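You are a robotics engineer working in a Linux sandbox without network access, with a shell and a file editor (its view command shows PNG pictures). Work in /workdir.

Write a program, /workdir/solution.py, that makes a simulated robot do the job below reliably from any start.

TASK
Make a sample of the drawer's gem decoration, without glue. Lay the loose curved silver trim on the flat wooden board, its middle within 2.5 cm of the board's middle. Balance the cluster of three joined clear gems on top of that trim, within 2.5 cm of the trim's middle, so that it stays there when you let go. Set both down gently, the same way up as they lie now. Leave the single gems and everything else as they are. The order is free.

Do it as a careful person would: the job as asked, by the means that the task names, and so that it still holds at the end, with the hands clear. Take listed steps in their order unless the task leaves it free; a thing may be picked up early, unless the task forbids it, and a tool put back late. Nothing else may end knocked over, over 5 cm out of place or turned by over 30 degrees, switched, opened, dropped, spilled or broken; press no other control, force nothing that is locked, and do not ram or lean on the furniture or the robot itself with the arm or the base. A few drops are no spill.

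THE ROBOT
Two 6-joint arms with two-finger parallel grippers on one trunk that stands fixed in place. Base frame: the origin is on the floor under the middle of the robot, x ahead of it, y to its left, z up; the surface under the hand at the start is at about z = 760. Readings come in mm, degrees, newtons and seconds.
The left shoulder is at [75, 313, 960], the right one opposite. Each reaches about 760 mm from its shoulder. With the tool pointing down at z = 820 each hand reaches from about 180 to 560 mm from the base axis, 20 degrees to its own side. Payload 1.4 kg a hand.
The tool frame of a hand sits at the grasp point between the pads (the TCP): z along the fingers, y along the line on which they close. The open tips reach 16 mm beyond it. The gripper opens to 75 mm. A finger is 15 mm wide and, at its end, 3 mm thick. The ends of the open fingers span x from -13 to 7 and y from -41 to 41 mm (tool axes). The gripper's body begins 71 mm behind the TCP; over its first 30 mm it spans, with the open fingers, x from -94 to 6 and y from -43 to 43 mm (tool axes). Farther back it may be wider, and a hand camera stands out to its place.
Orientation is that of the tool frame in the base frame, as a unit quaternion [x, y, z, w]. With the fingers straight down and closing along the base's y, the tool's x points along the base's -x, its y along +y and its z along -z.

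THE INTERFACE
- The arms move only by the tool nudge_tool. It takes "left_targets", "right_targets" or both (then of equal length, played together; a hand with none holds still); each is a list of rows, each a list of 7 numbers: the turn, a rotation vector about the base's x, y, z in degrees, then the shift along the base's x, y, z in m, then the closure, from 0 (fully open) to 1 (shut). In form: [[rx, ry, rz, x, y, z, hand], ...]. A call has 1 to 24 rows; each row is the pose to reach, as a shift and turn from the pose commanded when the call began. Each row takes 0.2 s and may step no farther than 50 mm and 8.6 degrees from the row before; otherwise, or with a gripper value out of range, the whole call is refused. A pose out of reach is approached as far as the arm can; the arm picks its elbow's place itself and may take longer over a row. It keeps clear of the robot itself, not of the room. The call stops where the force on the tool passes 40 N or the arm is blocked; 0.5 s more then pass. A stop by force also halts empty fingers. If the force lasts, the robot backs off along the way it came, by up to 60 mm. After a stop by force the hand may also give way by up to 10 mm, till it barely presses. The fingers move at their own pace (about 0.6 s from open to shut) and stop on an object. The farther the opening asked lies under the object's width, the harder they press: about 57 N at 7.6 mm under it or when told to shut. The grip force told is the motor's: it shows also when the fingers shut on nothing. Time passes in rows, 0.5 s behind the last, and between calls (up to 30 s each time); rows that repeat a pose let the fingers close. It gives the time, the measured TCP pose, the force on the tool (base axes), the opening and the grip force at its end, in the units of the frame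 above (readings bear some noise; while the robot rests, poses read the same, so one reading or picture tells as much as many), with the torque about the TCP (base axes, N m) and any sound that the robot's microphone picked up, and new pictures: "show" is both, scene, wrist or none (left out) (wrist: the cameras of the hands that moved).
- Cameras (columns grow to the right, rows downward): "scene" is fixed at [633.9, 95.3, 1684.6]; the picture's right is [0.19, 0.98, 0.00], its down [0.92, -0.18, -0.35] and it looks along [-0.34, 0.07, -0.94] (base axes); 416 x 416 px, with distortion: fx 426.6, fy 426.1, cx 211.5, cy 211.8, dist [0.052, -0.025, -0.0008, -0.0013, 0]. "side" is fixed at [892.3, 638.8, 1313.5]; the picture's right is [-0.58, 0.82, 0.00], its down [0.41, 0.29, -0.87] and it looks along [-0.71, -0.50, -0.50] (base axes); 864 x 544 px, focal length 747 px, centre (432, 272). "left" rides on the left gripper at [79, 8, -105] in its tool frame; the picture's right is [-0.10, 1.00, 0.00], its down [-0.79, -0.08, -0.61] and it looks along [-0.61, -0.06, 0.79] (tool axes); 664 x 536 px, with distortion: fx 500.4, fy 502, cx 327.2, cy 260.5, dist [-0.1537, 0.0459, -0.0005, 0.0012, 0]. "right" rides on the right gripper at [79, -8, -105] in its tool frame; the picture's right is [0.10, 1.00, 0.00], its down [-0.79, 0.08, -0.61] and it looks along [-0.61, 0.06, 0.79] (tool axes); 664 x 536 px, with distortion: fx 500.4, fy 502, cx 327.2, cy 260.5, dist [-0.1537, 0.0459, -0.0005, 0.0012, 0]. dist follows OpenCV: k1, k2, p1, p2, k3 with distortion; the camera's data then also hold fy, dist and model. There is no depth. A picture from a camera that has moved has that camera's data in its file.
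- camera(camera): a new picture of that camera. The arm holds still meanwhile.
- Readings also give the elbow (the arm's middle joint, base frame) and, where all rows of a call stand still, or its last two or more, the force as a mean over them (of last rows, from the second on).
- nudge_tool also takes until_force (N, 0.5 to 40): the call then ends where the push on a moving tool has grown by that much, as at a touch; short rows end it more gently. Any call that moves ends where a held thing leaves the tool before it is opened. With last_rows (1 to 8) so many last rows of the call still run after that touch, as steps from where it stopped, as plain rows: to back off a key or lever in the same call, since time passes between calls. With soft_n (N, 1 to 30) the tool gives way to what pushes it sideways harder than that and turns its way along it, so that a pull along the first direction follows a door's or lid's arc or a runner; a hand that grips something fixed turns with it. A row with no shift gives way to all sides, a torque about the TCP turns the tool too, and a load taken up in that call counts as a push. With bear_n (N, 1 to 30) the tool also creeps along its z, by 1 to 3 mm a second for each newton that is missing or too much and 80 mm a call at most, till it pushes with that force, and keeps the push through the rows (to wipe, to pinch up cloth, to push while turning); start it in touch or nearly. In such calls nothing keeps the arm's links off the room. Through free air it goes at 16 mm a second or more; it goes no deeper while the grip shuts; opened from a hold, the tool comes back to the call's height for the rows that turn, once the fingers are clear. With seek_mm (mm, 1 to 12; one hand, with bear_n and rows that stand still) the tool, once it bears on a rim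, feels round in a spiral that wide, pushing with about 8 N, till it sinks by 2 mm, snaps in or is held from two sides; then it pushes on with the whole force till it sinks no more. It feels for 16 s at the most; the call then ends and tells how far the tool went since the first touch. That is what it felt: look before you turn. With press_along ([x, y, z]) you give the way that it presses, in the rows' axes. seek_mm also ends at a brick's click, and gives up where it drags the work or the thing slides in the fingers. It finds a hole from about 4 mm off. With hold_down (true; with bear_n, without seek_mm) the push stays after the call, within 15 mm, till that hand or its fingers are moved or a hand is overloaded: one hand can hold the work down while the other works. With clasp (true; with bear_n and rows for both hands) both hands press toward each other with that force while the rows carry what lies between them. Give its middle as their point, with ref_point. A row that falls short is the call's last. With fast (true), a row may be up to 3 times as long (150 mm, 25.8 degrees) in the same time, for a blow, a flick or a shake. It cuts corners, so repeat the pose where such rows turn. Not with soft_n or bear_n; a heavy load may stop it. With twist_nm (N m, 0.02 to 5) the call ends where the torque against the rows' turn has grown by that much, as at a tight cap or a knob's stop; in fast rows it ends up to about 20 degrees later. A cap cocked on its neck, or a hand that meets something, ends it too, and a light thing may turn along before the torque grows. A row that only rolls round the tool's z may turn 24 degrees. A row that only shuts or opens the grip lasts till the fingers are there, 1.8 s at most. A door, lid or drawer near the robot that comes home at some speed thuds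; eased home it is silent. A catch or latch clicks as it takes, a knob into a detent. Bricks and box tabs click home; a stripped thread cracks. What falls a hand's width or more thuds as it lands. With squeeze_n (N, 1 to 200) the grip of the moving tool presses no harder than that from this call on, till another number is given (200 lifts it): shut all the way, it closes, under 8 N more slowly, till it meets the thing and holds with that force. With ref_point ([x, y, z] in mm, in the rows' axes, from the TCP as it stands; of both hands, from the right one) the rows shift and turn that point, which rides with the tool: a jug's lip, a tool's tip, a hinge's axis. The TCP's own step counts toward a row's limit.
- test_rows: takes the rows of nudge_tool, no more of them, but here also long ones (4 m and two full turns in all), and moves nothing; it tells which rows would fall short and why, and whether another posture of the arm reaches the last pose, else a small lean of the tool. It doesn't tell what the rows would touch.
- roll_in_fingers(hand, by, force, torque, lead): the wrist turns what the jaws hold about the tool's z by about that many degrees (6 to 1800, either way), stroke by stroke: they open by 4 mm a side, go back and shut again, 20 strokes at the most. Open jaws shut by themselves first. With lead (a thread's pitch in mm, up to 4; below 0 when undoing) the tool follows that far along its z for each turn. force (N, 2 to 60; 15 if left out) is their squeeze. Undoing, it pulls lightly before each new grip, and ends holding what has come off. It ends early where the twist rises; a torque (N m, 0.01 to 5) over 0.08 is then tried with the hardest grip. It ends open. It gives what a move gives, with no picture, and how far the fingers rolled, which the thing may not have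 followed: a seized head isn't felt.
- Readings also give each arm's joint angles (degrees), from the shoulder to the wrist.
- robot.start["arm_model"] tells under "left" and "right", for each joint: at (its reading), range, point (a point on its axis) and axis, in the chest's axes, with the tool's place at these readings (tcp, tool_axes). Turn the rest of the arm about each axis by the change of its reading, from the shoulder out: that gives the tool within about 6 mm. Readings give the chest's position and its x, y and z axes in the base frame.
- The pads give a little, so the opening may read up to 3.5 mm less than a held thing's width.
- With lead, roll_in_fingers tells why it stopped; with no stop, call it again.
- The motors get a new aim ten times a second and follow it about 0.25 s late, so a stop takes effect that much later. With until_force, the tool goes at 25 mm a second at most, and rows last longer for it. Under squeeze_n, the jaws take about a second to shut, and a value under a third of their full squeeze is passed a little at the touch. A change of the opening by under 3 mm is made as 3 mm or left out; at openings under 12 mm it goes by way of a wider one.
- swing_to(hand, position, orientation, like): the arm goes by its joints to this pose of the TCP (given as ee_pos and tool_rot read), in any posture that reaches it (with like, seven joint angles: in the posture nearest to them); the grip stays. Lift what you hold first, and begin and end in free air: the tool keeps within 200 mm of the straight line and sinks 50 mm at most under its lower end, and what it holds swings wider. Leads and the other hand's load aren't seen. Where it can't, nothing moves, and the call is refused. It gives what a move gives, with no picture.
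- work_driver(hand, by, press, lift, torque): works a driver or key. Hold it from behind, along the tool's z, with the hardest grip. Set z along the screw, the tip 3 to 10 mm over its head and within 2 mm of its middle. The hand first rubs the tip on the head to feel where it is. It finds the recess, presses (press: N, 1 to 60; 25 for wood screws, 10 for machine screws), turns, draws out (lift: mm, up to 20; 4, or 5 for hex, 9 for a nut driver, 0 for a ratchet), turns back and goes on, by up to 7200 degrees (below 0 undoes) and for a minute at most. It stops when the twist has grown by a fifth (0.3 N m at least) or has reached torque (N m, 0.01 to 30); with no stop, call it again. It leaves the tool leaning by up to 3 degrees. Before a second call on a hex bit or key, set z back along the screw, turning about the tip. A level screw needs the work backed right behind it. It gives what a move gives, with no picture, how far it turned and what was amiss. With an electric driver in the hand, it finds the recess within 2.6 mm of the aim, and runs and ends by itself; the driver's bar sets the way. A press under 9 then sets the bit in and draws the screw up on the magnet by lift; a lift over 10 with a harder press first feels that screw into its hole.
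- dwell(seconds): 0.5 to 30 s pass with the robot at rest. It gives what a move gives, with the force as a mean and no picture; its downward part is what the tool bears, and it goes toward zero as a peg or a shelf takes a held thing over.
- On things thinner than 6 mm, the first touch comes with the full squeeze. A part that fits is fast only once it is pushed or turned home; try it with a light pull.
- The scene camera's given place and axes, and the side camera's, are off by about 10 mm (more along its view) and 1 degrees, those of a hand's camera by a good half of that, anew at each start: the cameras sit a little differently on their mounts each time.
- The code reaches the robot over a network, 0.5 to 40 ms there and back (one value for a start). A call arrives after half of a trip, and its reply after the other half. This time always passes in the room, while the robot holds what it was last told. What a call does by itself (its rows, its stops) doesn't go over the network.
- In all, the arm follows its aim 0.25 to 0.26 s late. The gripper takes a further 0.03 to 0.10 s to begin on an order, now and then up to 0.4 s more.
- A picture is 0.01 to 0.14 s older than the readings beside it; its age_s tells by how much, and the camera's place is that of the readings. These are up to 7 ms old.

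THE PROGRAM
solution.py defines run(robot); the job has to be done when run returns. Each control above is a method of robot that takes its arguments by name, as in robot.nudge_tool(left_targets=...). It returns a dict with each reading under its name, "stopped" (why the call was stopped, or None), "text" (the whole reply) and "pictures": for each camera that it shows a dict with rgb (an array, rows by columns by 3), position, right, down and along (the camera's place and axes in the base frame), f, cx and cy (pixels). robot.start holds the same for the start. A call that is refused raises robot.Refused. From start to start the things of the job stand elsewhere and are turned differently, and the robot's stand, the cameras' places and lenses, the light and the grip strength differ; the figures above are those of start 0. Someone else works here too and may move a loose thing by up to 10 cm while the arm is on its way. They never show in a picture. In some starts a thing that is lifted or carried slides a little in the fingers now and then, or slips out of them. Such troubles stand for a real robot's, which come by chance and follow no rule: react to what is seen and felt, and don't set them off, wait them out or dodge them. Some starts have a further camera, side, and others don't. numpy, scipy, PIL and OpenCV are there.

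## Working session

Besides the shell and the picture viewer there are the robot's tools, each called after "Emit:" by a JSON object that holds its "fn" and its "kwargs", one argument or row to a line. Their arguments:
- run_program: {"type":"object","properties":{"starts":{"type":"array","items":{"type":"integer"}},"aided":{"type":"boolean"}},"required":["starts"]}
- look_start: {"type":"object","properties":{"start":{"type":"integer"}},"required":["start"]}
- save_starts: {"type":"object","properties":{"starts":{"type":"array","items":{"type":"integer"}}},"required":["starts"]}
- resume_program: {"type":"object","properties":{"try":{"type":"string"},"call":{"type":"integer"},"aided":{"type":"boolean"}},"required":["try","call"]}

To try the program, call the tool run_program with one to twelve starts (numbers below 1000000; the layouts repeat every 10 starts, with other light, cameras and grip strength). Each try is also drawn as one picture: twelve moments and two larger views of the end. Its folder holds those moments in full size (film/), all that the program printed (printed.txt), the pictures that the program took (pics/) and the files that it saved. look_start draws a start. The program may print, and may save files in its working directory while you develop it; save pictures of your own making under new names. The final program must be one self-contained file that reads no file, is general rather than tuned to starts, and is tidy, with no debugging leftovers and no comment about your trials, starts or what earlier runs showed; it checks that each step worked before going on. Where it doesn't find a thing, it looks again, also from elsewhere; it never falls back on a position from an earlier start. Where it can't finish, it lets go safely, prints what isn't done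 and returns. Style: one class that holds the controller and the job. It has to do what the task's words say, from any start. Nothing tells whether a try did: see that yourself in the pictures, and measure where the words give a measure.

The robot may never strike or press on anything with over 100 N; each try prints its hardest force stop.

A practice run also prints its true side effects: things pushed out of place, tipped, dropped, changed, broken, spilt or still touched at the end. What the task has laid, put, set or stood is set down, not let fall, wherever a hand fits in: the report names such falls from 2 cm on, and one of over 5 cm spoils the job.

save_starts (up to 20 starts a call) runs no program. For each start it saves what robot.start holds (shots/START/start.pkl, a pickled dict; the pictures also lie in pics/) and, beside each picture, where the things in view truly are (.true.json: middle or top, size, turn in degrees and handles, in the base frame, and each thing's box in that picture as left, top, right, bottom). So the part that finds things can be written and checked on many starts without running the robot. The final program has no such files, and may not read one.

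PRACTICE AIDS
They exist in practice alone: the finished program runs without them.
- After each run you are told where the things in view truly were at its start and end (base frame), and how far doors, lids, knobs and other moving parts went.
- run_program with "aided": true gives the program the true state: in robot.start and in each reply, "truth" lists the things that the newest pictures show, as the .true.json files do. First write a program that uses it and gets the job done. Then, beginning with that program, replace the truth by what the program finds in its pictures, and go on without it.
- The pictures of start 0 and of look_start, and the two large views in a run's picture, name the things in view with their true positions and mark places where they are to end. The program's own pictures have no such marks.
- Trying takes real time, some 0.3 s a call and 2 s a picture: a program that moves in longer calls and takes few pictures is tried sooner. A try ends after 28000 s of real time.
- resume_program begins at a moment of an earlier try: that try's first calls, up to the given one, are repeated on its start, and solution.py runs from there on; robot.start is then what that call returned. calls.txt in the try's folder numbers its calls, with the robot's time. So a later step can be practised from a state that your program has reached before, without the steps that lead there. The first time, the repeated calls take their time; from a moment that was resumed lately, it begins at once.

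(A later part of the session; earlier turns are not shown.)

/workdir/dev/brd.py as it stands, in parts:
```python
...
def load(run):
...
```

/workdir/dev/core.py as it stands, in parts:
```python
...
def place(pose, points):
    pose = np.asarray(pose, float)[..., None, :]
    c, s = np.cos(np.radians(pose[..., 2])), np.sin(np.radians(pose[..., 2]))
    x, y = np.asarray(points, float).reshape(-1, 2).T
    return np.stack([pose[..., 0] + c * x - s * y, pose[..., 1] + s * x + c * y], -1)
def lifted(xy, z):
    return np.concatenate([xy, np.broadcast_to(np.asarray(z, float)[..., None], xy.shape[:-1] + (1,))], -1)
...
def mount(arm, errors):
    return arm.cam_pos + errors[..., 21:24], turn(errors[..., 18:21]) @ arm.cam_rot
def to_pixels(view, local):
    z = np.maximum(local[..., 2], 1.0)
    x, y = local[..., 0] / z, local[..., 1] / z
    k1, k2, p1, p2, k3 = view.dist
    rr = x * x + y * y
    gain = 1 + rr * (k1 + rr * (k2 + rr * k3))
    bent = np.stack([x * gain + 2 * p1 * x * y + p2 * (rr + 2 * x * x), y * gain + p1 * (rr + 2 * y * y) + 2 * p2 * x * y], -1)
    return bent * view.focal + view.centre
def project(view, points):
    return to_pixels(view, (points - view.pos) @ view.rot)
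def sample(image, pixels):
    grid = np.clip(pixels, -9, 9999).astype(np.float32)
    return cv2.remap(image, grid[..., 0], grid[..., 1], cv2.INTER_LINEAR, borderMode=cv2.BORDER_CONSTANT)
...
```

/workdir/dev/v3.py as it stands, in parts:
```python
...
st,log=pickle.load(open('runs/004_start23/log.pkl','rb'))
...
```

```bash
cd /workdir && cat dev/brd.py && echo ------- && cat dev/tips.py && echo ------- && cat dev/em.py && echo ------ && cat dev/mkviews.py && echo ----- && cat dev/v2.py && echo ---- && cat dev/base.py
```

```text
import sys; sys.path.insert(0,'dev')
from base import *
from scipy.ndimage import map_coordinates
from scipy.optimize import least_squares
np.set_printoptions(precision=1,suppress=True,linewidth=170)
def KD(pic): return np.array([[pic['f'],0,pic['cx']],[0,pic.get('fy',pic['f']),pic['cy']],[0,0,1]]),np.array(pic.get('dist',np.zeros(5)),float)
def undist(pic,uv):
    K,D=KD(pic)
    return cv2.undistortPointsIter(np.asarray(uv,float).reshape(-1,1,2),K,D,None,None,(3,30,1e-9))[:,0] if hasattr(cv2,'undistortPointsIter') else cv2.undistortPoints(np.asarray(uv,float).reshape(-1,1,2),K,D,criteria=(3,30,1e-9))[:,0]
def dist(pic,xy):
    K,D=KD(pic); return cv2.projectPoints(np.c_[xy,np.ones(len(xy))],np.zeros(3),np.zeros(3),K,D)[0][:,0]
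def woodness(rgb):
    f=rgb.astype(np.float32)
    return f[...,0]*0.6+f[...,1]*0.4-f[...,2]
def board_corners(pic):
    rgb=pic['rgb']; w=cv2.GaussianBlur(woodness(rgb),(0,0),1)
    m=((w>48)&(rgb[...,0]>130)).astype(np.uint8)
    m=cv2.morphologyEx(m,cv2.MORPH_OPEN,np.ones((5,5)))
    cs,_=cv2.findContours(m,cv2.RETR_EXTERNAL,cv2.CHAIN_APPROX_NONE)
    if not cs: return None
    c=max(cs,key=cv2.contourArea)
    if cv2.contourArea(c)<4000: return None
    xy=undist(pic,c[:,0]).astype(np.float32)*500
    q=cv2.approxPolyN(cv2.convexHull(xy),4)[0] if hasattr(cv2,'approxPolyN') else None
    q=q.reshape(4,2)/500
    w=woodness(rgb)
    for it in range(3):
        lines=[]
        for i in range(4):
            a,b=q[i],q[(i+1)%4]; t=np.linspace(.08,.92,125)[:,None]
            P=dist(pic,a+t*(b-a)); d=np.gradient(P,axis=0); d/=np.linalg.norm(d,axis=1)[:,None]; n=np.c_[d[:,1],-d[:,0]]
            if (n[60]@(P[60]-dist(pic,q.mean(0)[None])[0]))<0: n=-n
            s=np.arange(-14,6.01,.25); S=P[:,None]+s[None,:,None]*n[:,None]
            prof=np.stack([map_coordinates(rgb[...,k].astype(float),[S[...,1],S[...,0]],order=1,mode='nearest') for k in range(3)],-1)
            prof=prof.reshape(-1,5,len(s),3).mean(1); P=P[2::5]; n=n[2::5]
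            g=np.linalg.norm(prof[:,6:]-prof[:,:-6],axis=-1); sg=s[3:-3]
            pk=(g[:,1:-1]>=g[:,:-2])&(g[:,1:-1]>g[:,2:])&(g[:,1:-1]>0.4*g.max(1,keepdims=True))
            k=pk.argmax(1)+1; r_=np.arange(len(k))
            wt=np.maximum(g-0.7*g[r_,k][:,None],0)*(np.abs(sg[None]-sg[k][:,None])<1.3)+1e-9
            off=(wt*sg).sum(1)/wt.sum(1)
            E=P+off[:,None]*n
            ok=(E[:,0]>3)&(E[:,0]<660)&(E[:,1]>3)&(E[:,1]<532)
            if ok.sum()<8: return None
            E=undist(pic,E[ok])*500
            I,J=np.triu_indices(len(E),4); dd=E[J]-E[I]; N=np.c_[dd[:,1],-dd[:,0]]/np.linalg.norm(dd,axis=1)[:,None]
            rr=np.abs(N@E.T-(N*E[I]).sum(1)[:,None]); inl=rr[np.minimum(rr,.7).sum(1).argmin()]<.7
            l=cv2.fitLine(E[inl].astype(np.float32),cv2.DIST_L2,0,0.001,0.001).ravel()
            nn=np.array([l[1],-l[0]]); r=(E-l[2:])@nn
            if it==2 and np.mean(np.abs(r)<0.7)<0.55: return None
            lines.append(np.r_[nn,-nn@l[2:]/500])
        q=np.array([np.cross(lines[i-1],lines[i]) for i in range(4)]); q=q[:,:2]/q[:,2:]
    return q
def truecorners(b):
    a=np.radians(b['yaw']); u=np.array([np.cos(a),np.sin(a),0]); v=np.array([-u[1],u[0],0])
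    return np.array([np.array([*b['centre'][:2],769])+i*100*u+j*55*v for i,j in((-1,-1),(1,-1),(1,1),(-1,1))])
def load(run):
    st,log=pickle.load(open(run+'/log.pkl','rb'))
    b=[t for t in st['truth'] if t['name']=='trial board'][0]; C=truecorners(b)
    out=[]
    for i,l in enumerate(log):
        k=l['side']
        if k not in l['pictures']: continue
        pic=l['pictures'][k]; q=board_corners(pic)
        if q is None: continue
        M=np.array([pic['right'],pic['down'],pic['along']]); X=(C-pic['position'])@M.T; pr=X[:,:2]/X[:,2:]
        idx=[np.linalg.norm(q-p,axis=1).argmin() for p in pr]
        if len(set(idx))<4: continue
        out.append(dict(i=i,k=k,pic=pic,xy=q[idx],l=l,M=M))
    return st,C,out
if __name__=='__main__':
  for run in sys.argv[1:]:
    st,C,obs=load(run)
    for o in obs:
        pic,l,k,M=o['pic'],o['l'],o['k'],o['M']
        tcp=np.array(l[k+'_ee_pos']); Rt=Rot.from_quat(l[k+'_tool_rot']).as_matrix()
        def res(x):
            Q=rv(x[:3]); pos=tcp+x[3:]+Q@(pic['position']-tcp)
            X=(C-pos)@(M@Q.T).T
            return ((X[:,:2]/X[:,2:]-o['xy'])*500).ravel()
        r=least_squares(res,np.zeros(6),x_scale=[.01]*3+[2]*3)
        print(o['i'],k[0],'q',np.array(l[k+'_joint angles'])[[0,1,3,4,5,6]],'rot',np.degrees(r.x[:3]),'rot_tool',np.degrees(Rt.T@r.x[:3]),'dp',r.x[3:],'dp_tool',Rt.T@r.x[3:],'res %.2f'%np.abs(r.fun).max())
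-------
from brd import *
from PIL import Image
def tipsof(pics):
    g=np.max([cv2.GaussianBlur(p['rgb'].astype(np.float32).mean(2),(0,0),.8) for p in pics],0)
    out=[]
    for u0 in (195,465):
        w=g[140:290,u0-70:u0+70]; lo,hi=np.percentile(w[110:],10),np.percentile(w[:40],50)
        W=cv2.resize(w,None,fx=4,fy=4,interpolation=cv2.INTER_CUBIC)
        n,lab=cv2.connectedComponents((W<(lo+hi)/2).astype(np.uint8)); k=np.bincount(lab[-1][lab[-1]>0]).argmax()
        v,u=np.nonzero(lab==k); top=v.min(); sel=v<top+10
        out.append(((u[sel].mean()+.5)/4-.5+u0-70,(top)/4-.5+140))
    return np.array(out),g
if __name__=='__main__':
    tiles=[]
    for s in range(20,30):
        st,log=pickle.load(open(f'runs/004_start{s}/log.pkl','rb'))
        for k in('left','right'):
            pics=[l['pictures'][k] for l in log if k in l['pictures'] and l[k+'_width']>74]
            uv,g=tipsof(pics); pic=pics[0]; l=[l for l in log if k in l['pictures']][0]
            Rt=Rot.from_quat(l[k+'_tool_rot']).as_matrix(); cp=Rt.T@(pic['position']-l[k+'_ee_pos']); cM=np.array([Rt.T@pic[x] for x in('right','down','along')])
            d=np.c_[undist(pic,uv),[1,1]]@cM; P=cp+d*((16-cp[2])/d[:,2:])
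            print(s,k,round(pic['f']),uv.ravel(),'cp',cp,'tips@z16',P[:,:2].ravel(),'sep %.1f'%(P[1,1]-P[0,1]),l[k+'_width'])
            if s<23:
                for u,v in uv:
                    x,y=int(u),int(v); t=cv2.resize(g[y-10:y+40,x-25:x+25],None,fx=6,fy=6,interpolation=cv2.INTER_CUBIC).clip(0,255).astype('uint8')
                    cv2.circle(t,(int((u-x+25.5)*6),int((v-y+10.5)*6)),2,255,-1); tiles.append(t)
    Image.fromarray(np.vstack([np.hstack(tiles[:4]),np.hstack(tiles[4:8])])).save('m.png')
-------
from core import *
import brd,tips,pickle,os,sys
np.set_printoptions(precision=2,suppress=True,linewidth=170)
if not os.path.exists('dev/emdata.pkl'):
    D=[]
    for s in range(20,30):
        st,C,obs=brd.load(f'runs/004_start{s}'); _,log=pickle.load(open(f'runs/004_start{s}/log.pkl','rb'))
        b=[t for t in st['truth'] if t['name']=='trial board'][0]
        for k in SIDES:
            arm=make_arm(st,k); V=[]
            for o in obs:
                if o['k']!=k: continue
                ok,rv_,tv=cv2.solvePnP(C,o['xy'].reshape(-1,1,2),np.eye(3),None,flags=cv2.SOLVEPNP_SQPNP)
                rv_,tv=cv2.solvePnPRefineLM(C,o['xy'].reshape(-1,1,2),np.eye(3),None,rv_,tv)
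                e=np.abs(cv2.projectPoints(C,rv_,tv,np.eye(3),None)[0][:,0]-o['xy']).max()*500
                if e<0.6:
                    v=make_view(arm,o['l']); v.rgb=None; v.uv=brd.dist(o['pic'],o['xy']); V.append(v)
            uv,_=tips.tipsof([l['pictures'][k] for l in log if k in l['pictures'] and l[k+'_width']>74])
            D.append((s,k,arm,V,uv,np.array([*b['centre'][:2],b['yaw']])))
    pickle.dump(D,open('dev/emdata.pkl','wb'))
D=pickle.load(open('dev/emdata.pkl','rb'))
print([len(d[3]) for d in D])
CORN=np.array([(-1,-1),(1,-1),(1,1),(-1,1)])*BOARD_HALF
def update(x,P,h,z,sig):
    x0=x.copy(); n=len(x); sig=np.broadcast_to(sig,z.shape).ravel(); z=z.ravel()
    for it in range(4):
        Y=h(np.vstack([x,x+1e-3*np.eye(n)])).reshape(n+1,-1); H=(Y[1:]-Y[0]).T/1e-3
        S=H@P@H.T+np.diag(sig**2); r=z-Y[0]+H@(x-x0); K=np.linalg.solve(S,H@P).T; x=x0+K@r
    m=r@np.linalg.solve(S,r)
    return x,P-K@S@K.T,m,m+np.linalg.slogdet(S)[1]
def runall(mu,sd,play,tip,pix=.25,L=25,show=False):
    X=[];Pv=[];ll=0;ms=[]
    for s,k,arm,V,uv,b in D:
        if len(V)<3: continue
        x=np.r_[mu,np.zeros(6),b]; P=np.diag(np.r_[sd,play,.3,.3,.3]**2)
        def ht(X):
            cp,cr=mount(arm,X); pts=np.array([[tip[0],-37.5-tip[1],tip[2]],[tip[0],37.5+tip[1],tip[2]]])
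            return to_pixels(V[0],(pts-cp[:,None])@cr)
        x,P,m,l=update(x,P,ht,uv,.5); ll+=l; q=None
        for v in V:
            if q is not None:
                rho=np.ones(len(x)); rho[24:30]=np.exp(-np.linalg.norm(v.read[0]-q)/L); x=x*rho; P=P*np.outer(rho,rho); P[24:30,24:30]+=np.diag((1-rho[24:30]**2)*play**2)
            q=v.read[0]
            def h(X):
                p,r=camera(v,X); return to_pixels(v,(lifted(place(X[:,30:33],CORN),769)-p[:,None])@r)
            x2,P2,m,l=update(x,P,h,v.uv,pix); ms.append(m)
            if m<60: x,P=x2,P2
            ll+=l-m+min(m,40)
        X.append(x[:24]);Pv.append(np.diag(P)[:24])
    return np.array(X),np.array(Pv),ll,np.array(ms)
if __name__=='__main__':
    mu=np.zeros(24); sd=np.r_[[1,1,1,2,2,2.5],[1e-3,.06,.15,.6,.6,.3],[1]*3,[5]*3,[.6]*3,[5]*3]; play=np.array([.08,.08,.08,.15,.15,.2]); tip=eval(sys.argv[1])
    for it in range(14):
        X,Pv,ll,ms=runall(mu,sd,play,tip); mu=X.mean(0); mu[18:21]=0; sd=np.sqrt(((X-mu)**2).mean(0)+Pv.mean(0))
        print(it,round(ll),np.median(ms),(ms>30).sum(),len(ms))
        if it%3==2:
            for j in range(6):
                c=[play*np.where(np.arange(6)==j,f,1) for f in(.6,1,1.6)]; play=min(c,key=lambda p:runall(mu,sd,p,tip)[2])
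    for n,sl in dict(off=slice(0,6),sag=slice(6,12),tilt=slice(12,15),shift=slice(15,18),mr=slice(18,21),mt=slice(21,24)).items():
        print(n,'mean',X.mean(0)[sl],'L',X[0::2].mean(0)[sl],'R',X[1::2].mean(0)[sl],'sd',sd[sl],'post',np.sqrt(Pv.mean(0))[sl])
    print('play',play)
    for pix in(.15,.25,.4): print('pix',pix,runall(mu,sd,play,tip,pix)[2])
    for L in(5,25,60,150): print('L',L,runall(mu,sd,play,tip,L=L)[2])

    pickle.dump((mu,sd,play),open('dev/prior.pkl','wb'))
------
from em import *
mu,sd,play=pickle.load(open('dev/prior.pkl','rb'))
sd=np.maximum(sd*1.3,0.005)
D0=list(D); out=[]
for d in D0:
    if len(d[3])<3: continue
    D[:]=[d]; X=np.r_[runall(mu,sd,play,[6.7,1.65,13.5])[0][0],np.zeros(6)]
    s,k,arm=d[:3]; st,log=pickle.load(open(f'runs/004_start{s}/log.pkl','rb')); T={t['name']:t for t in st['truth']}
    for i,l in enumerate(log):
        for t in l.get('truth',[]): T[t['name']]=t
        if k in l['pictures']:
            v=make_view(arm,l); v.pos,v.rot=camera(v,X); v.rgb=l['pictures'][k]['rgb']; v.X=X; v.tag=f'{s}{k[0]}{i}'
            v.truth={a:np.array([*T[b]['centre'][:2],T[b]['yaw']]) for a,b in zip(THINGS,('trial board','silver trim','gem cluster'))}
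            out.append(v)
pickle.dump(out,open('dev/views.pkl','wb')); print(len(out))
-----
from core import *
import pickle,sys
from PIL import Image
V=pickle.load(open('dev/views.pkl','rb'))
def patch(v,pose,z,hx,hy,res):
    X,Y=np.meshgrid(np.arange(-hx,hx+1e-6,res),np.arange(-hy,hy+1e-6,res))
    P=lifted(place(pose,np.c_[X.ravel(),Y.ravel()]),z).reshape(*X.shape,3)
    return sample(v.rgb,project(v,P))
def near(name,z,dmax):
    L=[]
    for v in V:
        P=np.r_[v.truth[name][:2],z]; uv=project(v,P)
        if np.linalg.norm(P-v.pos)<dmax and 230<uv[0]<430 and 50<uv[1]<330: L.append(v)
    return L
if __name__=='__main__':
    L=near('trim',783,310); print(len(L))
    T=[patch(v,v.truth['trim'],783,40,80,.4) for v in L]
    for t,v in zip(T,L): cv2.putText(t,v.tag,(2,12),0,.4,(255,0,0))
    sel=T[::max(1,len(T)//17)][:17]+[np.mean(T,0).astype('uint8')]
    A=np.vstack([np.hstack(sel[:9]),np.hstack(sel[9:18])])
    L=near('cluster',762,310); print(len(L))
    T=[patch(v,v.truth['cluster'],762,30,30,.3) for v in L]
    for t,v in zip(T,L): cv2.putText(t,v.tag,(2,12),0,.4,(255,0,0))
    sel=T[::max(1,len(T)//17)][:17]+[np.mean(T,0).astype('uint8')]
    Image.fromarray(np.vstack([A,np.hstack(sel[:9]),np.hstack(sel[9:18])])).save('m.png')
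----
import numpy as np, pickle
from scipy.spatial.transform import Rotation as Rot
def rv(v): return Rot.from_rotvec(v).as_matrix()
class Arm:
    def __init__(s,start,side):
        m=start['arm_model'][side]; keep=[0,1,3,4,5,6]
        C=np.array(start['chest axes']).T; c=np.array(start['chest position'])
        s.keep=keep
        s.at=np.array(m['at'])[keep]; s.rng=np.array(m['range'])[keep]
        s.pt=np.array(m['point'])[keep]@C.T+c
        s.ax=np.array(m['axis'])[keep]@C.T; s.ax/=np.linalg.norm(s.ax,axis=1)[:,None]
        s.tcp=C@np.array(m['tcp'])+c
        s.R0=Rot.from_matrix(C@np.array(m['tool_axes']).T).as_matrix()
    def fk(s,q,full=False):
        R=np.eye(3);t=np.zeros(3);P=[];A=[]
        for i in range(6):
            P.append(R@s.pt[i]+t);A.append(R@s.ax[i])
            Ri=rv(s.ax[i]*np.radians(q[i]-s.at[i]))
            t=t+R@(s.pt[i]-Ri@s.pt[i]);R=R@Ri
        p=R@s.tcp+t;Rt=R@s.R0
        return (p,Rt,np.array(P),np.array(A)) if full else (p,Rt)
    def ik(s,p,R,q0=None,margin=0):
        q=np.array(s.at if q0 is None else q0,float)
        for it in range(60):
            pp,RR,P,A=s.fk(q,True)
            e=np.r_[p-pp,200*Rot.from_matrix(R@RR.T).as_rotvec()]
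            if np.abs(e).max()<0.05: break
            J=np.vstack([np.cross(A,pp-P).T,200*A.T])
            d=np.degrees(np.linalg.solve(J.T@J+25*np.eye(6),J.T@e))
            d*=min(1,20/np.abs(d).max())
            q=np.clip(q+d,s.rng[:,0]+margin,s.rng[:,1]-margin)
        return q,np.linalg.norm(e)
def toolR(yaw,lean):
    # heading yaw, fingers lean outward (along heading) by lean
    return rv(np.radians([0,0,yaw]))@rv(np.radians([0,-lean,0]))@np.diag([-1.,1,-1])
import cv2
def project(pic,P):
    M=np.array([pic['right'],pic['down'],pic['along']])
    X=(np.atleast_2d(P)-pic['position'])@M.T
    K=np.array([[pic['f'],0,pic['cx']],[0,pic.get('fy',pic['f']),pic['cy']],[0,0,1]])
    return cv2.projectPoints(X,np.zeros(3),np.zeros(3),K,np.array(pic.get('dist',np.zeros(5)),float))[0][:,0]
class Ctl:
    def __init__(s,robot):
        s.r=robot; s.last=robot.start; s.log=[]
        s.arm={k:Arm(robot.start,k) for k in('left','right')}
        s.cmd={k:s.pose(k) for k in s.arm}; s.grip={k:0. for k in s.arm}
    def pose(s,k): return np.array(s.last[k+'_ee_pos']),Rot.from_quat(s.last[k+'_tool_rot']).as_matrix()
    def q(s,k): return np.array(s.last[k+'_joint angles'])[[0,1,3,4,5,6]]
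    def move(s,k,p,R,grip=None,step=40,hold=1,**kw):
        if grip is not None: s.grip[k]=grip
        p=np.array(p,float)
        p0,R0=s.cmd[k]; d=p-p0; w=np.degrees(Rot.from_matrix(R@R0.T).as_rotvec())
        n=int(max(1,np.ceil(np.linalg.norm(d)/step),np.ceil(np.linalg.norm(w)/8)))
        rows=[[*(w*min(i,n)/n),*(d*min(i,n)/n/1000),s.grip[k]] for i in range(1,n+1+hold)]
        s.last=s.r.nudge_tool(**{k+'_targets':[[float(x) for x in r] for r in rows]},**kw)
        s.cmd[k]=(p,R)
        pm,Rm=s.pose(k)
        print(k,'cmd',p.round(1),'err',(pm-p).round(1),np.degrees(Rot.from_matrix(Rm@R.T).as_rotvec()).round(1),'F',s.last[k+'_ft_force'],'w',s.last[k+'_width'],s.last['stopped'])
        s.log.append(dict(s.last,side=k,cmd=(p,R)))
        return s.last
    def rows(s,k,poses,grip=None,**kw):
        if grip is not None: s.grip[k]=grip
        p0,R0=s.cmd[k]
        rows=[[float(x) for x in(*np.degrees(Rot.from_matrix(R@R0.T).as_rotvec()),*((p-p0)/1000),s.grip[k])] for p,R in poses]
        s.last=s.r.nudge_tool(**{k+'_targets':rows},**kw)
        p,R=poses[-1]; s.cmd[k]=(p,R); pm,Rm=s.pose(k)
        print(k,'cmd',p.round(1),'err',(pm-p).round(1),np.degrees(Rot.from_matrix(Rm@R.T).as_rotvec()).round(1),'F',s.last[k+'_ft_force'],'w',s.last[k+'_width'],s.last['stopped'])
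        if s.last['stopped'] or 'out of reach' in s.last['text']:
            print([x for x in s.last['text'].split('\n') if 'reach' in x]); s.cmd[k]=(pm,Rm)
        s.log.append(dict(s.last,side=k,cmd=(p,R)))
        return s.last
    def jmove(s,k,p,R,grip=None,**kw):
        a=s.arm[k]; q0,_=a.ik(*s.cmd[k],s.q(k)); q1,e=a.ik(np.array(p,float),R,margin=3)
        if e>1: print('unreachable',k,p); return None
        for n in range(1,70):
            P=[a.fk(q0+(q1-q0)*i/n) for i in range(n+1)]
            if all(np.linalg.norm(u[0]-v[0])<42 and Rot.from_matrix(u[1]@v[1].T).magnitude()<np.radians(7.8) for u,v in zip(P,P[1:])): break
        P=P[1:]+P[-1:]
        while len(P)>24: s.rows(k,P[:20],grip); P=P[20:]
        return s.rows(k,P,grip,**kw)
```

```bash
cd /workdir && cat solution.py && ls runs && ls runs/004_start20
```

```text
import numpy as np, pickle
from scipy.spatial.transform import Rotation as Rot
def rv(v): return Rot.from_rotvec(v).as_matrix()
class Arm:
    def __init__(s,start,side):
        m=start['arm_model'][side]; keep=[0,1,3,4,5,6]
        C=np.array(start['chest axes']).T; c=np.array(start['chest position'])
        s.keep=keep
        s.at=np.array(m['at'])[keep]; s.rng=np.array(m['range'])[keep]
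        s.pt=np.array(m['point'])[keep]@C.T+c
        s.ax=np.array(m['axis'])[keep]@C.T; s.ax/=np.linalg.norm(s.ax,axis=1)[:,None]
        s.tcp=C@np.array(m['tcp'])+c
        s.R0=Rot.from_matrix(C@np.array(m['tool_axes']).T).as_matrix()
    def fk(s,q,full=False):
        R=np.eye(3);t=np.zeros(3);P=[];A=[]
        for i in range(6):
            P.append(R@s.pt[i]+t);A.append(R@s.ax[i])
            Ri=rv(s.ax[i]*np.radians(q[i]-s.at[i]))
            t=t+R@(s.pt[i]-Ri@s.pt[i]);R=R@Ri
        p=R@s.tcp+t;Rt=R@s.R0
        return (p,Rt,np.array(P),np.array(A)) if full else (p,Rt)
    def ik(s,p,R,q0=None,margin=0):
        q=np.array(s.at if q0 is None else q0,float)
        for it in range(60):
            pp,RR,P,A=s.fk(q,True)
            e=np.r_[p-pp,200*Rot.from_matrix(R@RR.T).as_rotvec()]
            if np.abs(e).max()<0.05: break
            J=np.vstack([np.cross(A,pp-P).T,200*A.T])
            d=np.degrees(np.linalg.solve(J.T@J+25*np.eye(6),J.T@e))
            d*=min(1,20/np.abs(d).max())
            q=np.clip(q+d,s.rng[:,0]+margin,s.rng[:,1]-margin)
        return q,np.linalg.norm(e)
def toolR(yaw,lean):
    # heading yaw, fingers lean outward (along heading) by lean
    return rv(np.radians([0,0,yaw]))@rv(np.radians([0,-lean,0]))@np.diag([-1.,1,-1])
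import cv2
def project(pic,P):
    M=np.array([pic['right'],pic['down'],pic['along']])
    X=(np.atleast_2d(P)-pic['position'])@M.T
    K=np.array([[pic['f'],0,pic['cx']],[0,pic.get('fy',pic['f']),pic['cy']],[0,0,1]])
    return cv2.projectPoints(X,np.zeros(3),np.zeros(3),K,np.array(pic.get('dist',np.zeros(5)),float))[0][:,0]
class Ctl:
    def __init__(s,robot):
        s.r=robot; s.last=robot.start; s.log=[]
        s.arm={k:Arm(robot.start,k) for k in('left','right')}
        s.cmd={k:s.pose(k) for k in s.arm}; s.grip={k:0. for k in s.arm}
    def pose(s,k): return np.array(s.last[k+'_ee_pos']),Rot.from_quat(s.last[k+'_tool_rot']).as_matrix()
    def q(s,k): return np.array(s.last[k+'_joint angles'])[[0,1,3,4,5,6]]
    def move(s,k,p,R,grip=None,step=40,hold=1,**kw):
        if grip is not None: s.grip[k]=grip
        p=np.array(p,float)
        p0,R0=s.cmd[k]; d=p-p0; w=np.degrees(Rot.from_matrix(R@R0.T).as_rotvec())
        n=int(max(1,np.ceil(np.linalg.norm(d)/step),np.ceil(np.linalg.norm(w)/8)))
        rows=[[*(w*min(i,n)/n),*(d*min(i,n)/n/1000),s.grip[k]] for i in range(1,n+1+hold)]
        s.last=s.r.nudge_tool(**{k+'_targets':[[float(x) for x in r] for r in rows]},**kw)
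        s.cmd[k]=(p,R)
        pm,Rm=s.pose(k)
        pass
        s.log.append(dict(s.last,side=k,cmd=(p,R)))
        return s.last
    def rows(s,k,poses,grip=None,**kw):
        if grip is not None: s.grip[k]=grip
        p0,R0=s.cmd[k]
        rows=[[float(x) for x in(*np.degrees(Rot.from_matrix(R@R0.T).as_rotvec()),*((p-p0)/1000),s.grip[k])] for p,R in poses]
        s.last=s.r.nudge_tool(**{k+'_targets':rows},**kw)
        p,R=poses[-1]; s.cmd[k]=(p,R); pm,Rm=s.pose(k)
        pass
        if s.last['stopped'] or 'out of reach' in s.last['text']:
            print([x for x in s.last['text'].split('\n') if 'reach' in x]); s.cmd[k]=(pm,Rm)
        s.log.append(dict(s.last,side=k,cmd=(p,R)))
        return s.last
    def jmove(s,k,p,R,grip=None,**kw):
        a=s.arm[k]; q0,_=a.ik(*s.cmd[k],s.q(k)); q1,e=a.ik(np.array(p,float),R,margin=3)
        if e>1: print('unreachable',k,p); return None
        for n in range(1,70):
            P=[a.fk(q0+(q1-q0)*i/n) for i in range(n+1)]
            if all(np.linalg.norm(u[0]-v[0])<42 and Rot.from_matrix(u[1]@v[1].T).magnitude()<np.radians(7.8) for u,v in zip(P,P[1:])): break
        P=P[1:]+P[-1:]
        while len(P)>24: s.rows(k,P[:20],grip); P=P[20:]
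        return s.rows(k,P,grip,**kw)
def run(robot):
    c=Ctl(robot)
    T={t['name']:t for t in robot.start['truth']}
    rng=np.random.default_rng(int(robot.start['left_ee_pos'][0]*10))
    def upd():
        for t in c.last.get('truth',[]): T[t['name']]=t
    for k,other in(('left','right'),('right','left')):
        sg=1 if k=='left' else -1
        c.jmove(other,[230,-sg*400,990],toolR(0,0))
        pic=robot.start['pictures'][k]; p0,R0=np.array(robot.start[k+'_ee_pos']),Rot.from_quat(robot.start[k+'_tool_rot']).as_matrix()
        cp=R0.T@(pic['position']-p0); cM=np.array([R0.T@pic[x] for x in('right','down','along')])
        for y in ((230,60) if k=='left' else (-60,-200)):
            c.jmove(k,[270,y,985],toolR(0,0),grip=0,show='wrist'); upd()
        for name,N in(('trial board',8 if k=='left' else 6),('silver trim',3),('gem cluster',3)):
            n=0
            for tries in range(400):
                t=np.array(T[name]['centre'])
                rad=np.degrees(np.arctan2(t[1]-sg*300,t[0]-60))
                if name=='trial board':
                    R=toolR(rad+rng.uniform(-115,115),rng.uniform(-20,25)); ray=np.array([0,-.17,1])@cM; d=rng.uniform(260,400)
                else:
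                    R=toolR(rng.uniform(-8,8) if name=='silver trim' else rad+rng.uniform(-60,60),rng.uniform(-5,28)); ray=np.array([0,rng.uniform(-.3,-.1),1])@cM; d=[290,230,195][n]
                p=t-R@(cp+ray*d)
                if p[2]<(860 if name=='trial board' else 825) or p[0]<200 or p[0]>560 or sg*p[1]<-230 or p[1]>400: continue
                q,e=c.arm[k].ik(p,R,margin=4)
                if e>1 or q[2]<22: continue
                if c.cmd[k][0][2]<860: c.jmove(k,c.cmd[k][0]+[-20,sg*15,40],c.cmd[k][1])
                c.jmove(k,p,R,show='wrist',grip=0 if name=='trial board' or n<2 else .25); upd()
                n+=1
                if n>=N: break
        c.jmove(k,c.cmd[k][0]+[-20,sg*15,40],c.cmd[k][1],grip=0)
    pickle.dump((robot.start,c.log),open('log.pkl','wb'))
002_start0
002_start8
003_start0
004_start20
004_start21
004_start22
004_start23
004_start24
004_start25
004_start26
004_start27
004_start28
004_start29
calls.txt
film
film.png
log.pkl
pics
printed.txt
solution.py
```

```bash
cd /workdir && python dev/v2.py && python - <<'E'
import pickle
st=pickle.load(open('shots/0/start.pkl','rb'))
print(st.keys())
print(st['arm_model'])
E
cat runs/004_start20/printed.txt | head -30
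```

```text
51
54
dict_keys(['stopped', 'text', 'clock', 'left_ee_pos', 'left_tool_rot', 'left_ft_force', 'left_moment', 'left_width', 'left_gripper_force', 'left_joint angles', 'left_elbow', 'right_ee_pos', 'right_tool_rot', 'right_ft_force', 'right_moment', 'right_width', 'right_gripper_force', 'right_joint angles', 'right_elbow', 'chest position', 'chest axes', 'pictures', 'arm_model'])
{'left': {'at': [-40.28, 3.96, 0.0, 95.18, 80.6, 90.59, -40.1], 'range': [[-148.0, 173.0], [-88.0, 118.0], [0.0, 0.0], [2.0, 175.0], [-88.0, 88.0], [2.0, 178.0], [-118.0, 118.0]], 'point': [[60.0, 300.0, -40.9], [75.3, 312.9, 0.0], [75.3, 312.9, 0.0], [89.2, 324.7, 263.4], [281.0, 487.3, 283.7], [311.4, 513.0, 209.8], [281.1, 487.9, 174.4]], 'axis': [[0.0, 0.0, -1.0], [-0.6465, 0.7629, 0.0], [0.0, 0.0, 0.0], [-0.6465, 0.7629, 0.0], [-0.6465, 0.7629, 0.0], [0.7629, 0.6465, 0.0044], [0.0033, -0.0108, 0.9999]], 'slides': [False, False, False, False, False, False, False], 'tcp': [236.7, 489.1, 43.5], 'tool_axes': [[-1.0, -0.0032, 0.0033], [-0.0031, 0.9999, 0.0108], [-0.0033, 0.0108, -0.9999]]}, 'right': {'at': [42.3, 13.38, 0.0, 83.29, 83.09, 89.48, 42.08], 'range': [[-148.0, 173.0], [-88.0, 118.0], [0.0, 0.0], [2.0, 175.0], [-88.0, 88.0], [2.0, 178.0], [-118.0, 118.0]], 'point': [[60.0, -300.0, -40.9], [74.8, -286.5, 0.0], [74.8, -286.5, 0.0], [120.0, -245.4, 256.8], [305.1, -77.0, 288.0], [334.6, -50.2, 214.1], [305.3, -76.4, 178.7]], 'axis': [[0.0, 0.0, 1.0], [-0.673, 0.7397, 0.0], [0.0, 0.0, 0.0], [-0.673, 0.7397, 0.0], [-0.673, 0.7397, 0.0], [-0.7397, -0.6729, -0.0042], [-0.003, 0.0096, -1.0]], 'slides': [False, False, False, False, False, False, False], 'tcp': [260.9, -75.3, 47.8], 'tool_axes': [[-1.0, -0.0038, 0.003], [-0.0038, 0.9999, 0.0096], [-0.003, 0.0096, -1.0]]}}
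```

View /workdir/m.png

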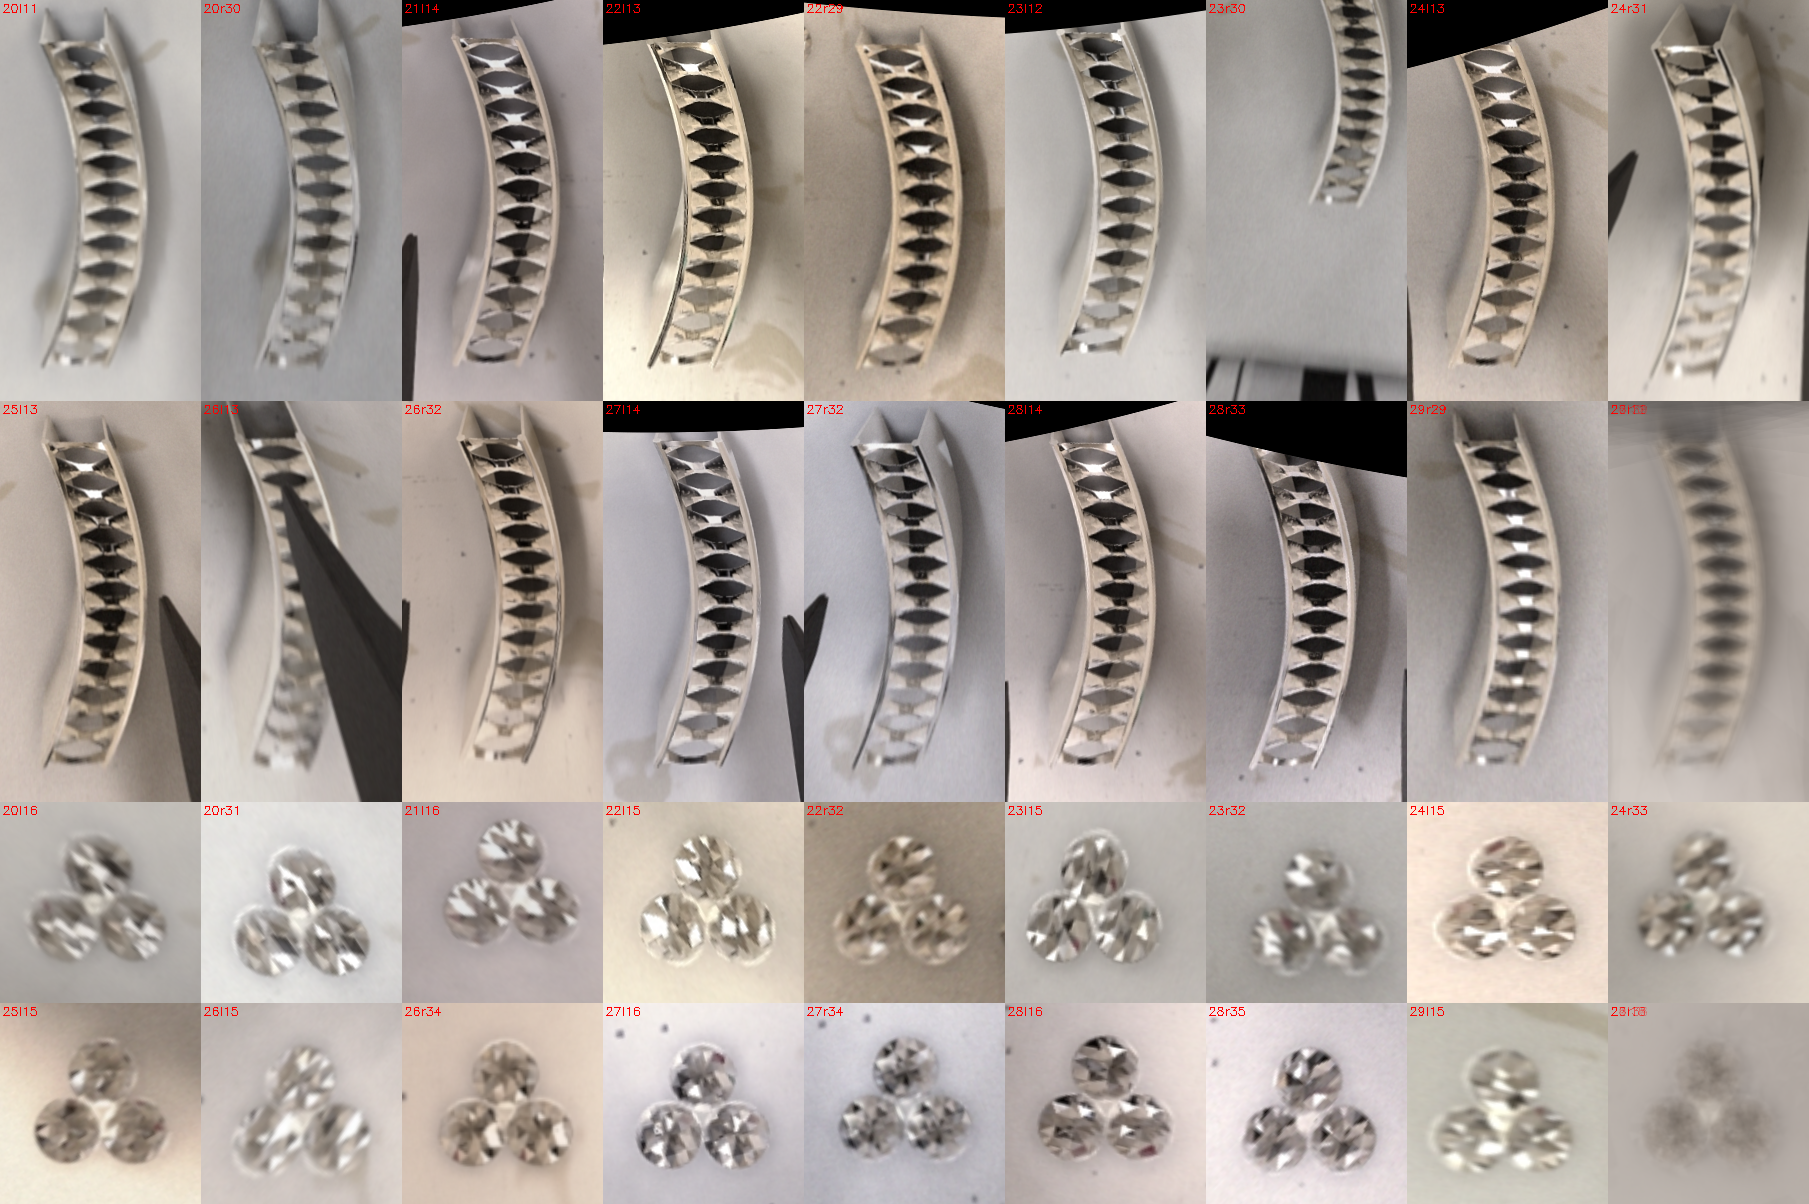

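View /workdir/start0/pics/000_side.png

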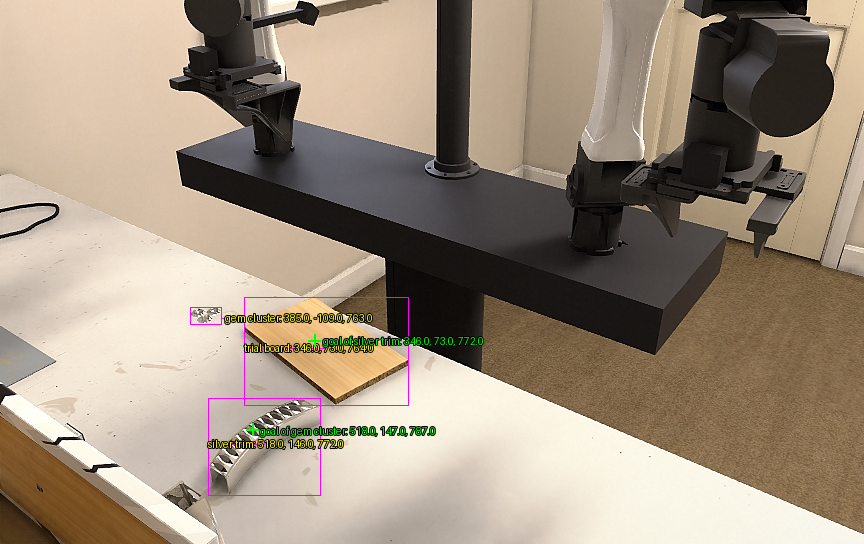

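```bash
cd /workdir && cat dev/v3.py && cat > dev/det.py <<'E'
from core import *
import pickle,sys,time
from PIL import Image
FINGER = ([[7.5,-.3,14.5],[7.5,4.2,14.5],[-4,-.3,16],[-4,4,16],[8,11,-12],[-30,-.3,-12],[-30,8,-12],[8,-.3,-12]],
          [[8,11,-12],[-30,-.3,-12],[-30,8,-12],[8,-.3,-12],[9,26,-50],[9,3,-50],[-62,3,-48],[-62,26,-48],[9,30,-66],[9,3,-66],[-80,3,-60]])
def clear_mask(v,X):
    m=np.ones(v.rgb.shape[:2],np.uint8); cp,cr=mount(v.arm,X)
    for part in FINGER:
        for s in (-1,1):
            p=(np.array(part)+[0,v.width/2,0])*[1,s,1]
            cv2.fillConvexPoly(m,cv2.convexHull(to_pixels(v,(p-cp)@cr).astype(np.int32)),0)
    m[420:]=0
    return cv2.erode(m,np.ones((9,9)),borderValue=0)
def blur(a,s): return cv2.GaussianBlur(a,(0,0),s)
def grid(half,res):
    n=np.round(np.asarray(half)/res).astype(int)*np.ones(2,int)
    return np.stack(np.meshgrid(np.arange(-n[0],n[0]+1),np.arange(-n[1],n[1]+1)),-1)*np.float32(res)
def features(v,xy,z,res):
    pix=project(v,lifted(xy,z)); rgb=sample(v.rgb.astype(np.float32),pix); ok=sample(v.clear,pix)>0
    g=np.log(rgb.mean(2)+20)
    gy,gx=np.gradient(blur(g,.6/res),res)
    xx,xy_,yy=(blur(a,max(.7/res,.6)) for a in (gx*gx,gx*gy,gy*gy))
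    n=xx+yy+max(np.median((xx+yy)[ok])*6 if ok.any() else 0,.012**2)
    w=ok.astype(np.float32)
    hp=g-blur(g*w,5/res)/(blur(w,5/res)+1e-6)
    return np.dstack([(xx+yy)/n,(xx-yy)/n,2*xy_/n,hp/np.sqrt(hp*hp+.1**2)])*w[...,None],ok,rgb
def load():
    V=pickle.load(open('dev/views.pkl','rb'))
    for v in V:
        v.clear=clear_mask(v,v.X)
        x,y,a=v.truth['trim']; p=np.array([x,y,a+90]); p[:2]=place(p,[0,-6])[0]; v.truth['trim']=p
        x,y,a=v.truth['cluster']; p=np.array([x,y,a+180]); p[:2]=place(p,[0,-2.9])[0]; v.truth['cluster']=p
    return V
def show(F):
    return np.hstack([np.clip(128+127*F[...,k]*(2 if k else 1),0,255) if k else np.clip(255*F[...,0],0,255) for k in range(F.shape[2])]).astype('uint8')
if __name__=='__main__':
    V=load(); out=[]
    for name,z,half in(('trim',783,(85,35)),('cluster',764,(35,35))):
        res=.4; G=grid(half,res); Fs=[]
        for v in V:
            p=v.truth[name]
            if np.linalg.norm(np.r_[p[:2],z]-v.pos)>330 or v.tag=='23r30': continue
            F,ok,_=features(v,place(p,G).reshape(G.shape),z,res)
            if ok[15:-15,30:-30].mean()>.95: Fs.append(F)
        print(name,len(Fs)); M=np.mean(Fs,0)
        for it in range(4):
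            T=(M-M.mean((0,1)))[20:-20,20:-20].astype(np.float32); A=[]
            for F in Fs:
                best=None
                for a in np.arange(-3,3.1,1):
                    W=cv2.warpAffine(F,cv2.getRotationMatrix2D((F.shape[1]/2,F.shape[0]/2),a,1),F.shape[1::-1])
                    _,s,_,l=cv2.minMaxLoc(cv2.matchTemplate(W,T,cv2.TM_CCORR)[8:-8,8:-8])
                    if best is None or s>best[0]: best=(s,np.roll(W,(12-l[1],12-l[0]),(0,1)))
                A.append(best[1])
            M=np.mean(A,0)
        np.save(f'dev/mean_{name}.npy',M); out.append(cv2.resize(show(M),None,fx=1 if name=='trim' else 2.4,fy=1 if name=='trim' else 2.4))
    w=max(o.shape[1] for o in out)
    Image.fromarray(np.vstack([np.pad(o,((0,0),(0,w-o.shape[1]))) for o in out])).save('m.png')
E
time python dev/det.py
```

```text
from v2 import *
st,log=pickle.load(open('runs/004_start23/log.pkl','rb'))
for i in (28,29,30,31):
    l=log[i]; print(i,l['clock'],l['side'],l['cmd'][0].round(0),l['right_ee_pos'],l['right_joint angles'],[t['centre'] for t in l['truth'] if t['name']=='silver trim'],{k:(p['age_s'],p['position']) for k,p in l['pictures'].items()})
FINGER=np.array([[7.5,-.3,14.5],[7.5,4.2,14.5],[-4,-.3,16],[-4,4,16],[8,11,-12],[-30,-.3,-12],[-30,8,-12],[8,-.3,-12]],float)
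FINGER2=np.array([[8,11,-12],[-30,-.3,-12],[-30,8,-12],[8,-.3,-12],[9,34,-50],[9,3,-50],[-62,3,-48],[-62,30,-48],[9,30,-66],[9,3,-66],[-80,3,-60]],float)
def draw(v):
    im=v.rgb.copy(); cp,cr=mount(v.arm,v.X)
    for F in(FINGER,FINGER2):
        for s in(-1,1):
            P=(F+[0,v.width/2,0])*[1,s,1]; uv=to_pixels(v,(P-cp)@cr)
            cv2.polylines(im,[cv2.convexHull(uv.round().astype(np.int32))],True,(255,0,0))
    uv=to_pixels(v,(np.array([[x,y,-62] for x in(-70,) for y in np.linspace(-90,90,9)])-cp)@cr); cv2.polylines(im,[uv.round().astype(np.int32)],False,(0,255,0))
    return im
d={v.tag:v for v in V}
Image.fromarray(np.hstack([draw(d[t]) for t in('23r30','27l14','20r30')])).save('m.png')
trim 43
cluster 60
real	1m48.920s
user	1m47.186s
sys	0m1.860s
```

View /workdir/m.png

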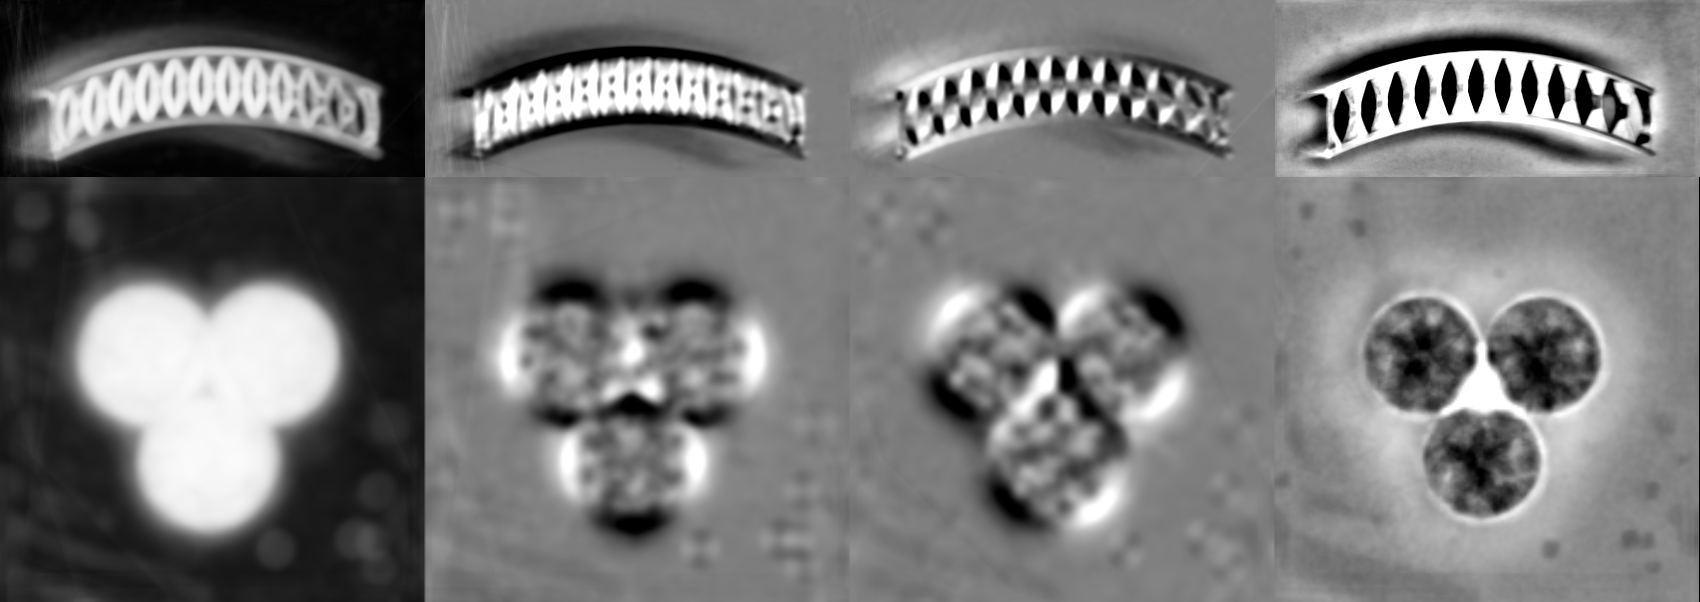

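```bash
cd /workdir && cat > dev/fitT.py <<'E'
from det import *
from scipy.optimize import least_squares
np.set_printoptions(precision=2,suppress=True,linewidth=170)
def step(d,w=1.0): return .5+.5*np.tanh(d/w)
def bump(d,w=1.0): return np.exp(-.5*(d/w)**2)
def trimT(x,y,R,pitch,hw,hl,sw,sl):
    r=R-np.hypot(x,R-y); th=np.arctan2(x,R-y); a=R*th
    inside=step(hw+.7-abs(r))*step(hl+.7-abs(a))
    ph=abs(a%pitch-pitch/2)
    stone=step(sw*(1-(r/sl)**2)-ph,.7)*step(6*pitch-abs(a))
    rail=bump(abs(r)-hw,1.3)*step(hl-abs(a)); bars=step(hw-3-abs(r))*step(hl+1-abs(a))
    o=(bars*.5-rail)*np.exp(2j*th)
    return np.dstack([inside,o.real,o.imag,inside*(1-3*stone)])
M=np.load('dev/mean_trim.npy'); G=grid((85,35),.4)
def res(p):
    c,s=np.cos(p[2]),np.sin(p[2]); x=c*(G[...,0]-p[0])+s*(G[...,1]-p[1]); y=-s*(G[...,0]-p[0])+c*(G[...,1]-p[1])
    T=trimT(x,y,*p[3:9]); return ((T*p[9:13]+[p[13],0,0,0])-M)[::2,::2].ravel()
r=least_squares(res,[0,0,0,140,10.7,13,64,3,11,.7,.7,.7,.3,.1],x_scale='jac'); print(r.x,r.cost)
p=r.x; T=trimT(G[...,0]-p[0],G[...,1]-p[1],*p[3:9])*p[9:13]
A=np.vstack([show(M),show(T)])
M=np.load('dev/mean_cluster.npy'); G=grid(35,.4)
def clT(x,y,d,ri,re,ro):
    z=x+1j*y; c=d*np.exp(1j*np.radians([90,210,330])); w=z[...,None]-c; w=np.take_along_axis(w,abs(w).argmin(-1)[...,None],-1)[...,0]
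    o=bump(abs(w)-ro,1.3)*np.exp(2j*np.angle(w))
    return np.dstack([step(re-abs(w)),o.real,o.imag,-step(ri-abs(w),.5)+.5*step(15-abs(w),2)])
def res(p):
    c,s=np.cos(p[2]),np.sin(p[2]); x=c*(G[...,0]-p[0])+s*(G[...,1]-p[1]); y=-s*(G[...,0]-p[0])+c*(G[...,1]-p[1])
    T=clT(x,y,*p[3:7]); return ((T*p[7:11]+[p[11],0,0,0])-M).ravel()
r=least_squares(res,[0,0,0,11.7,9.3,11,10.5,.9,.7,.7,.4,.1],x_scale='jac'); print(r.x,r.cost)
p=r.x; T=clT(G[...,0]-p[0],G[...,1]-p[1],*p[3:7])*p[7:11]
B=np.hstack([show(M),show(T)])
Image.fromarray(np.vstack([A,np.pad(B,((0,0),(0,A.shape[1]-B.shape[1])))])).save('m.png')
E
time python dev/fitT.py
```

```text
[  0.87  -0.7   -0.01 165.74  10.84  13.12  67.34   3.16   9.09   0.63   0.8    0.29   0.4    0.12] 1801.5922746108324
[-0.    0.28  0.   11.91  8.67 12.23 10.66  0.79  0.58  0.58  0.49  0.14] 433.61569727225776
real	0m11.866s
user	0m18.471s
sys	0m1.203s
```

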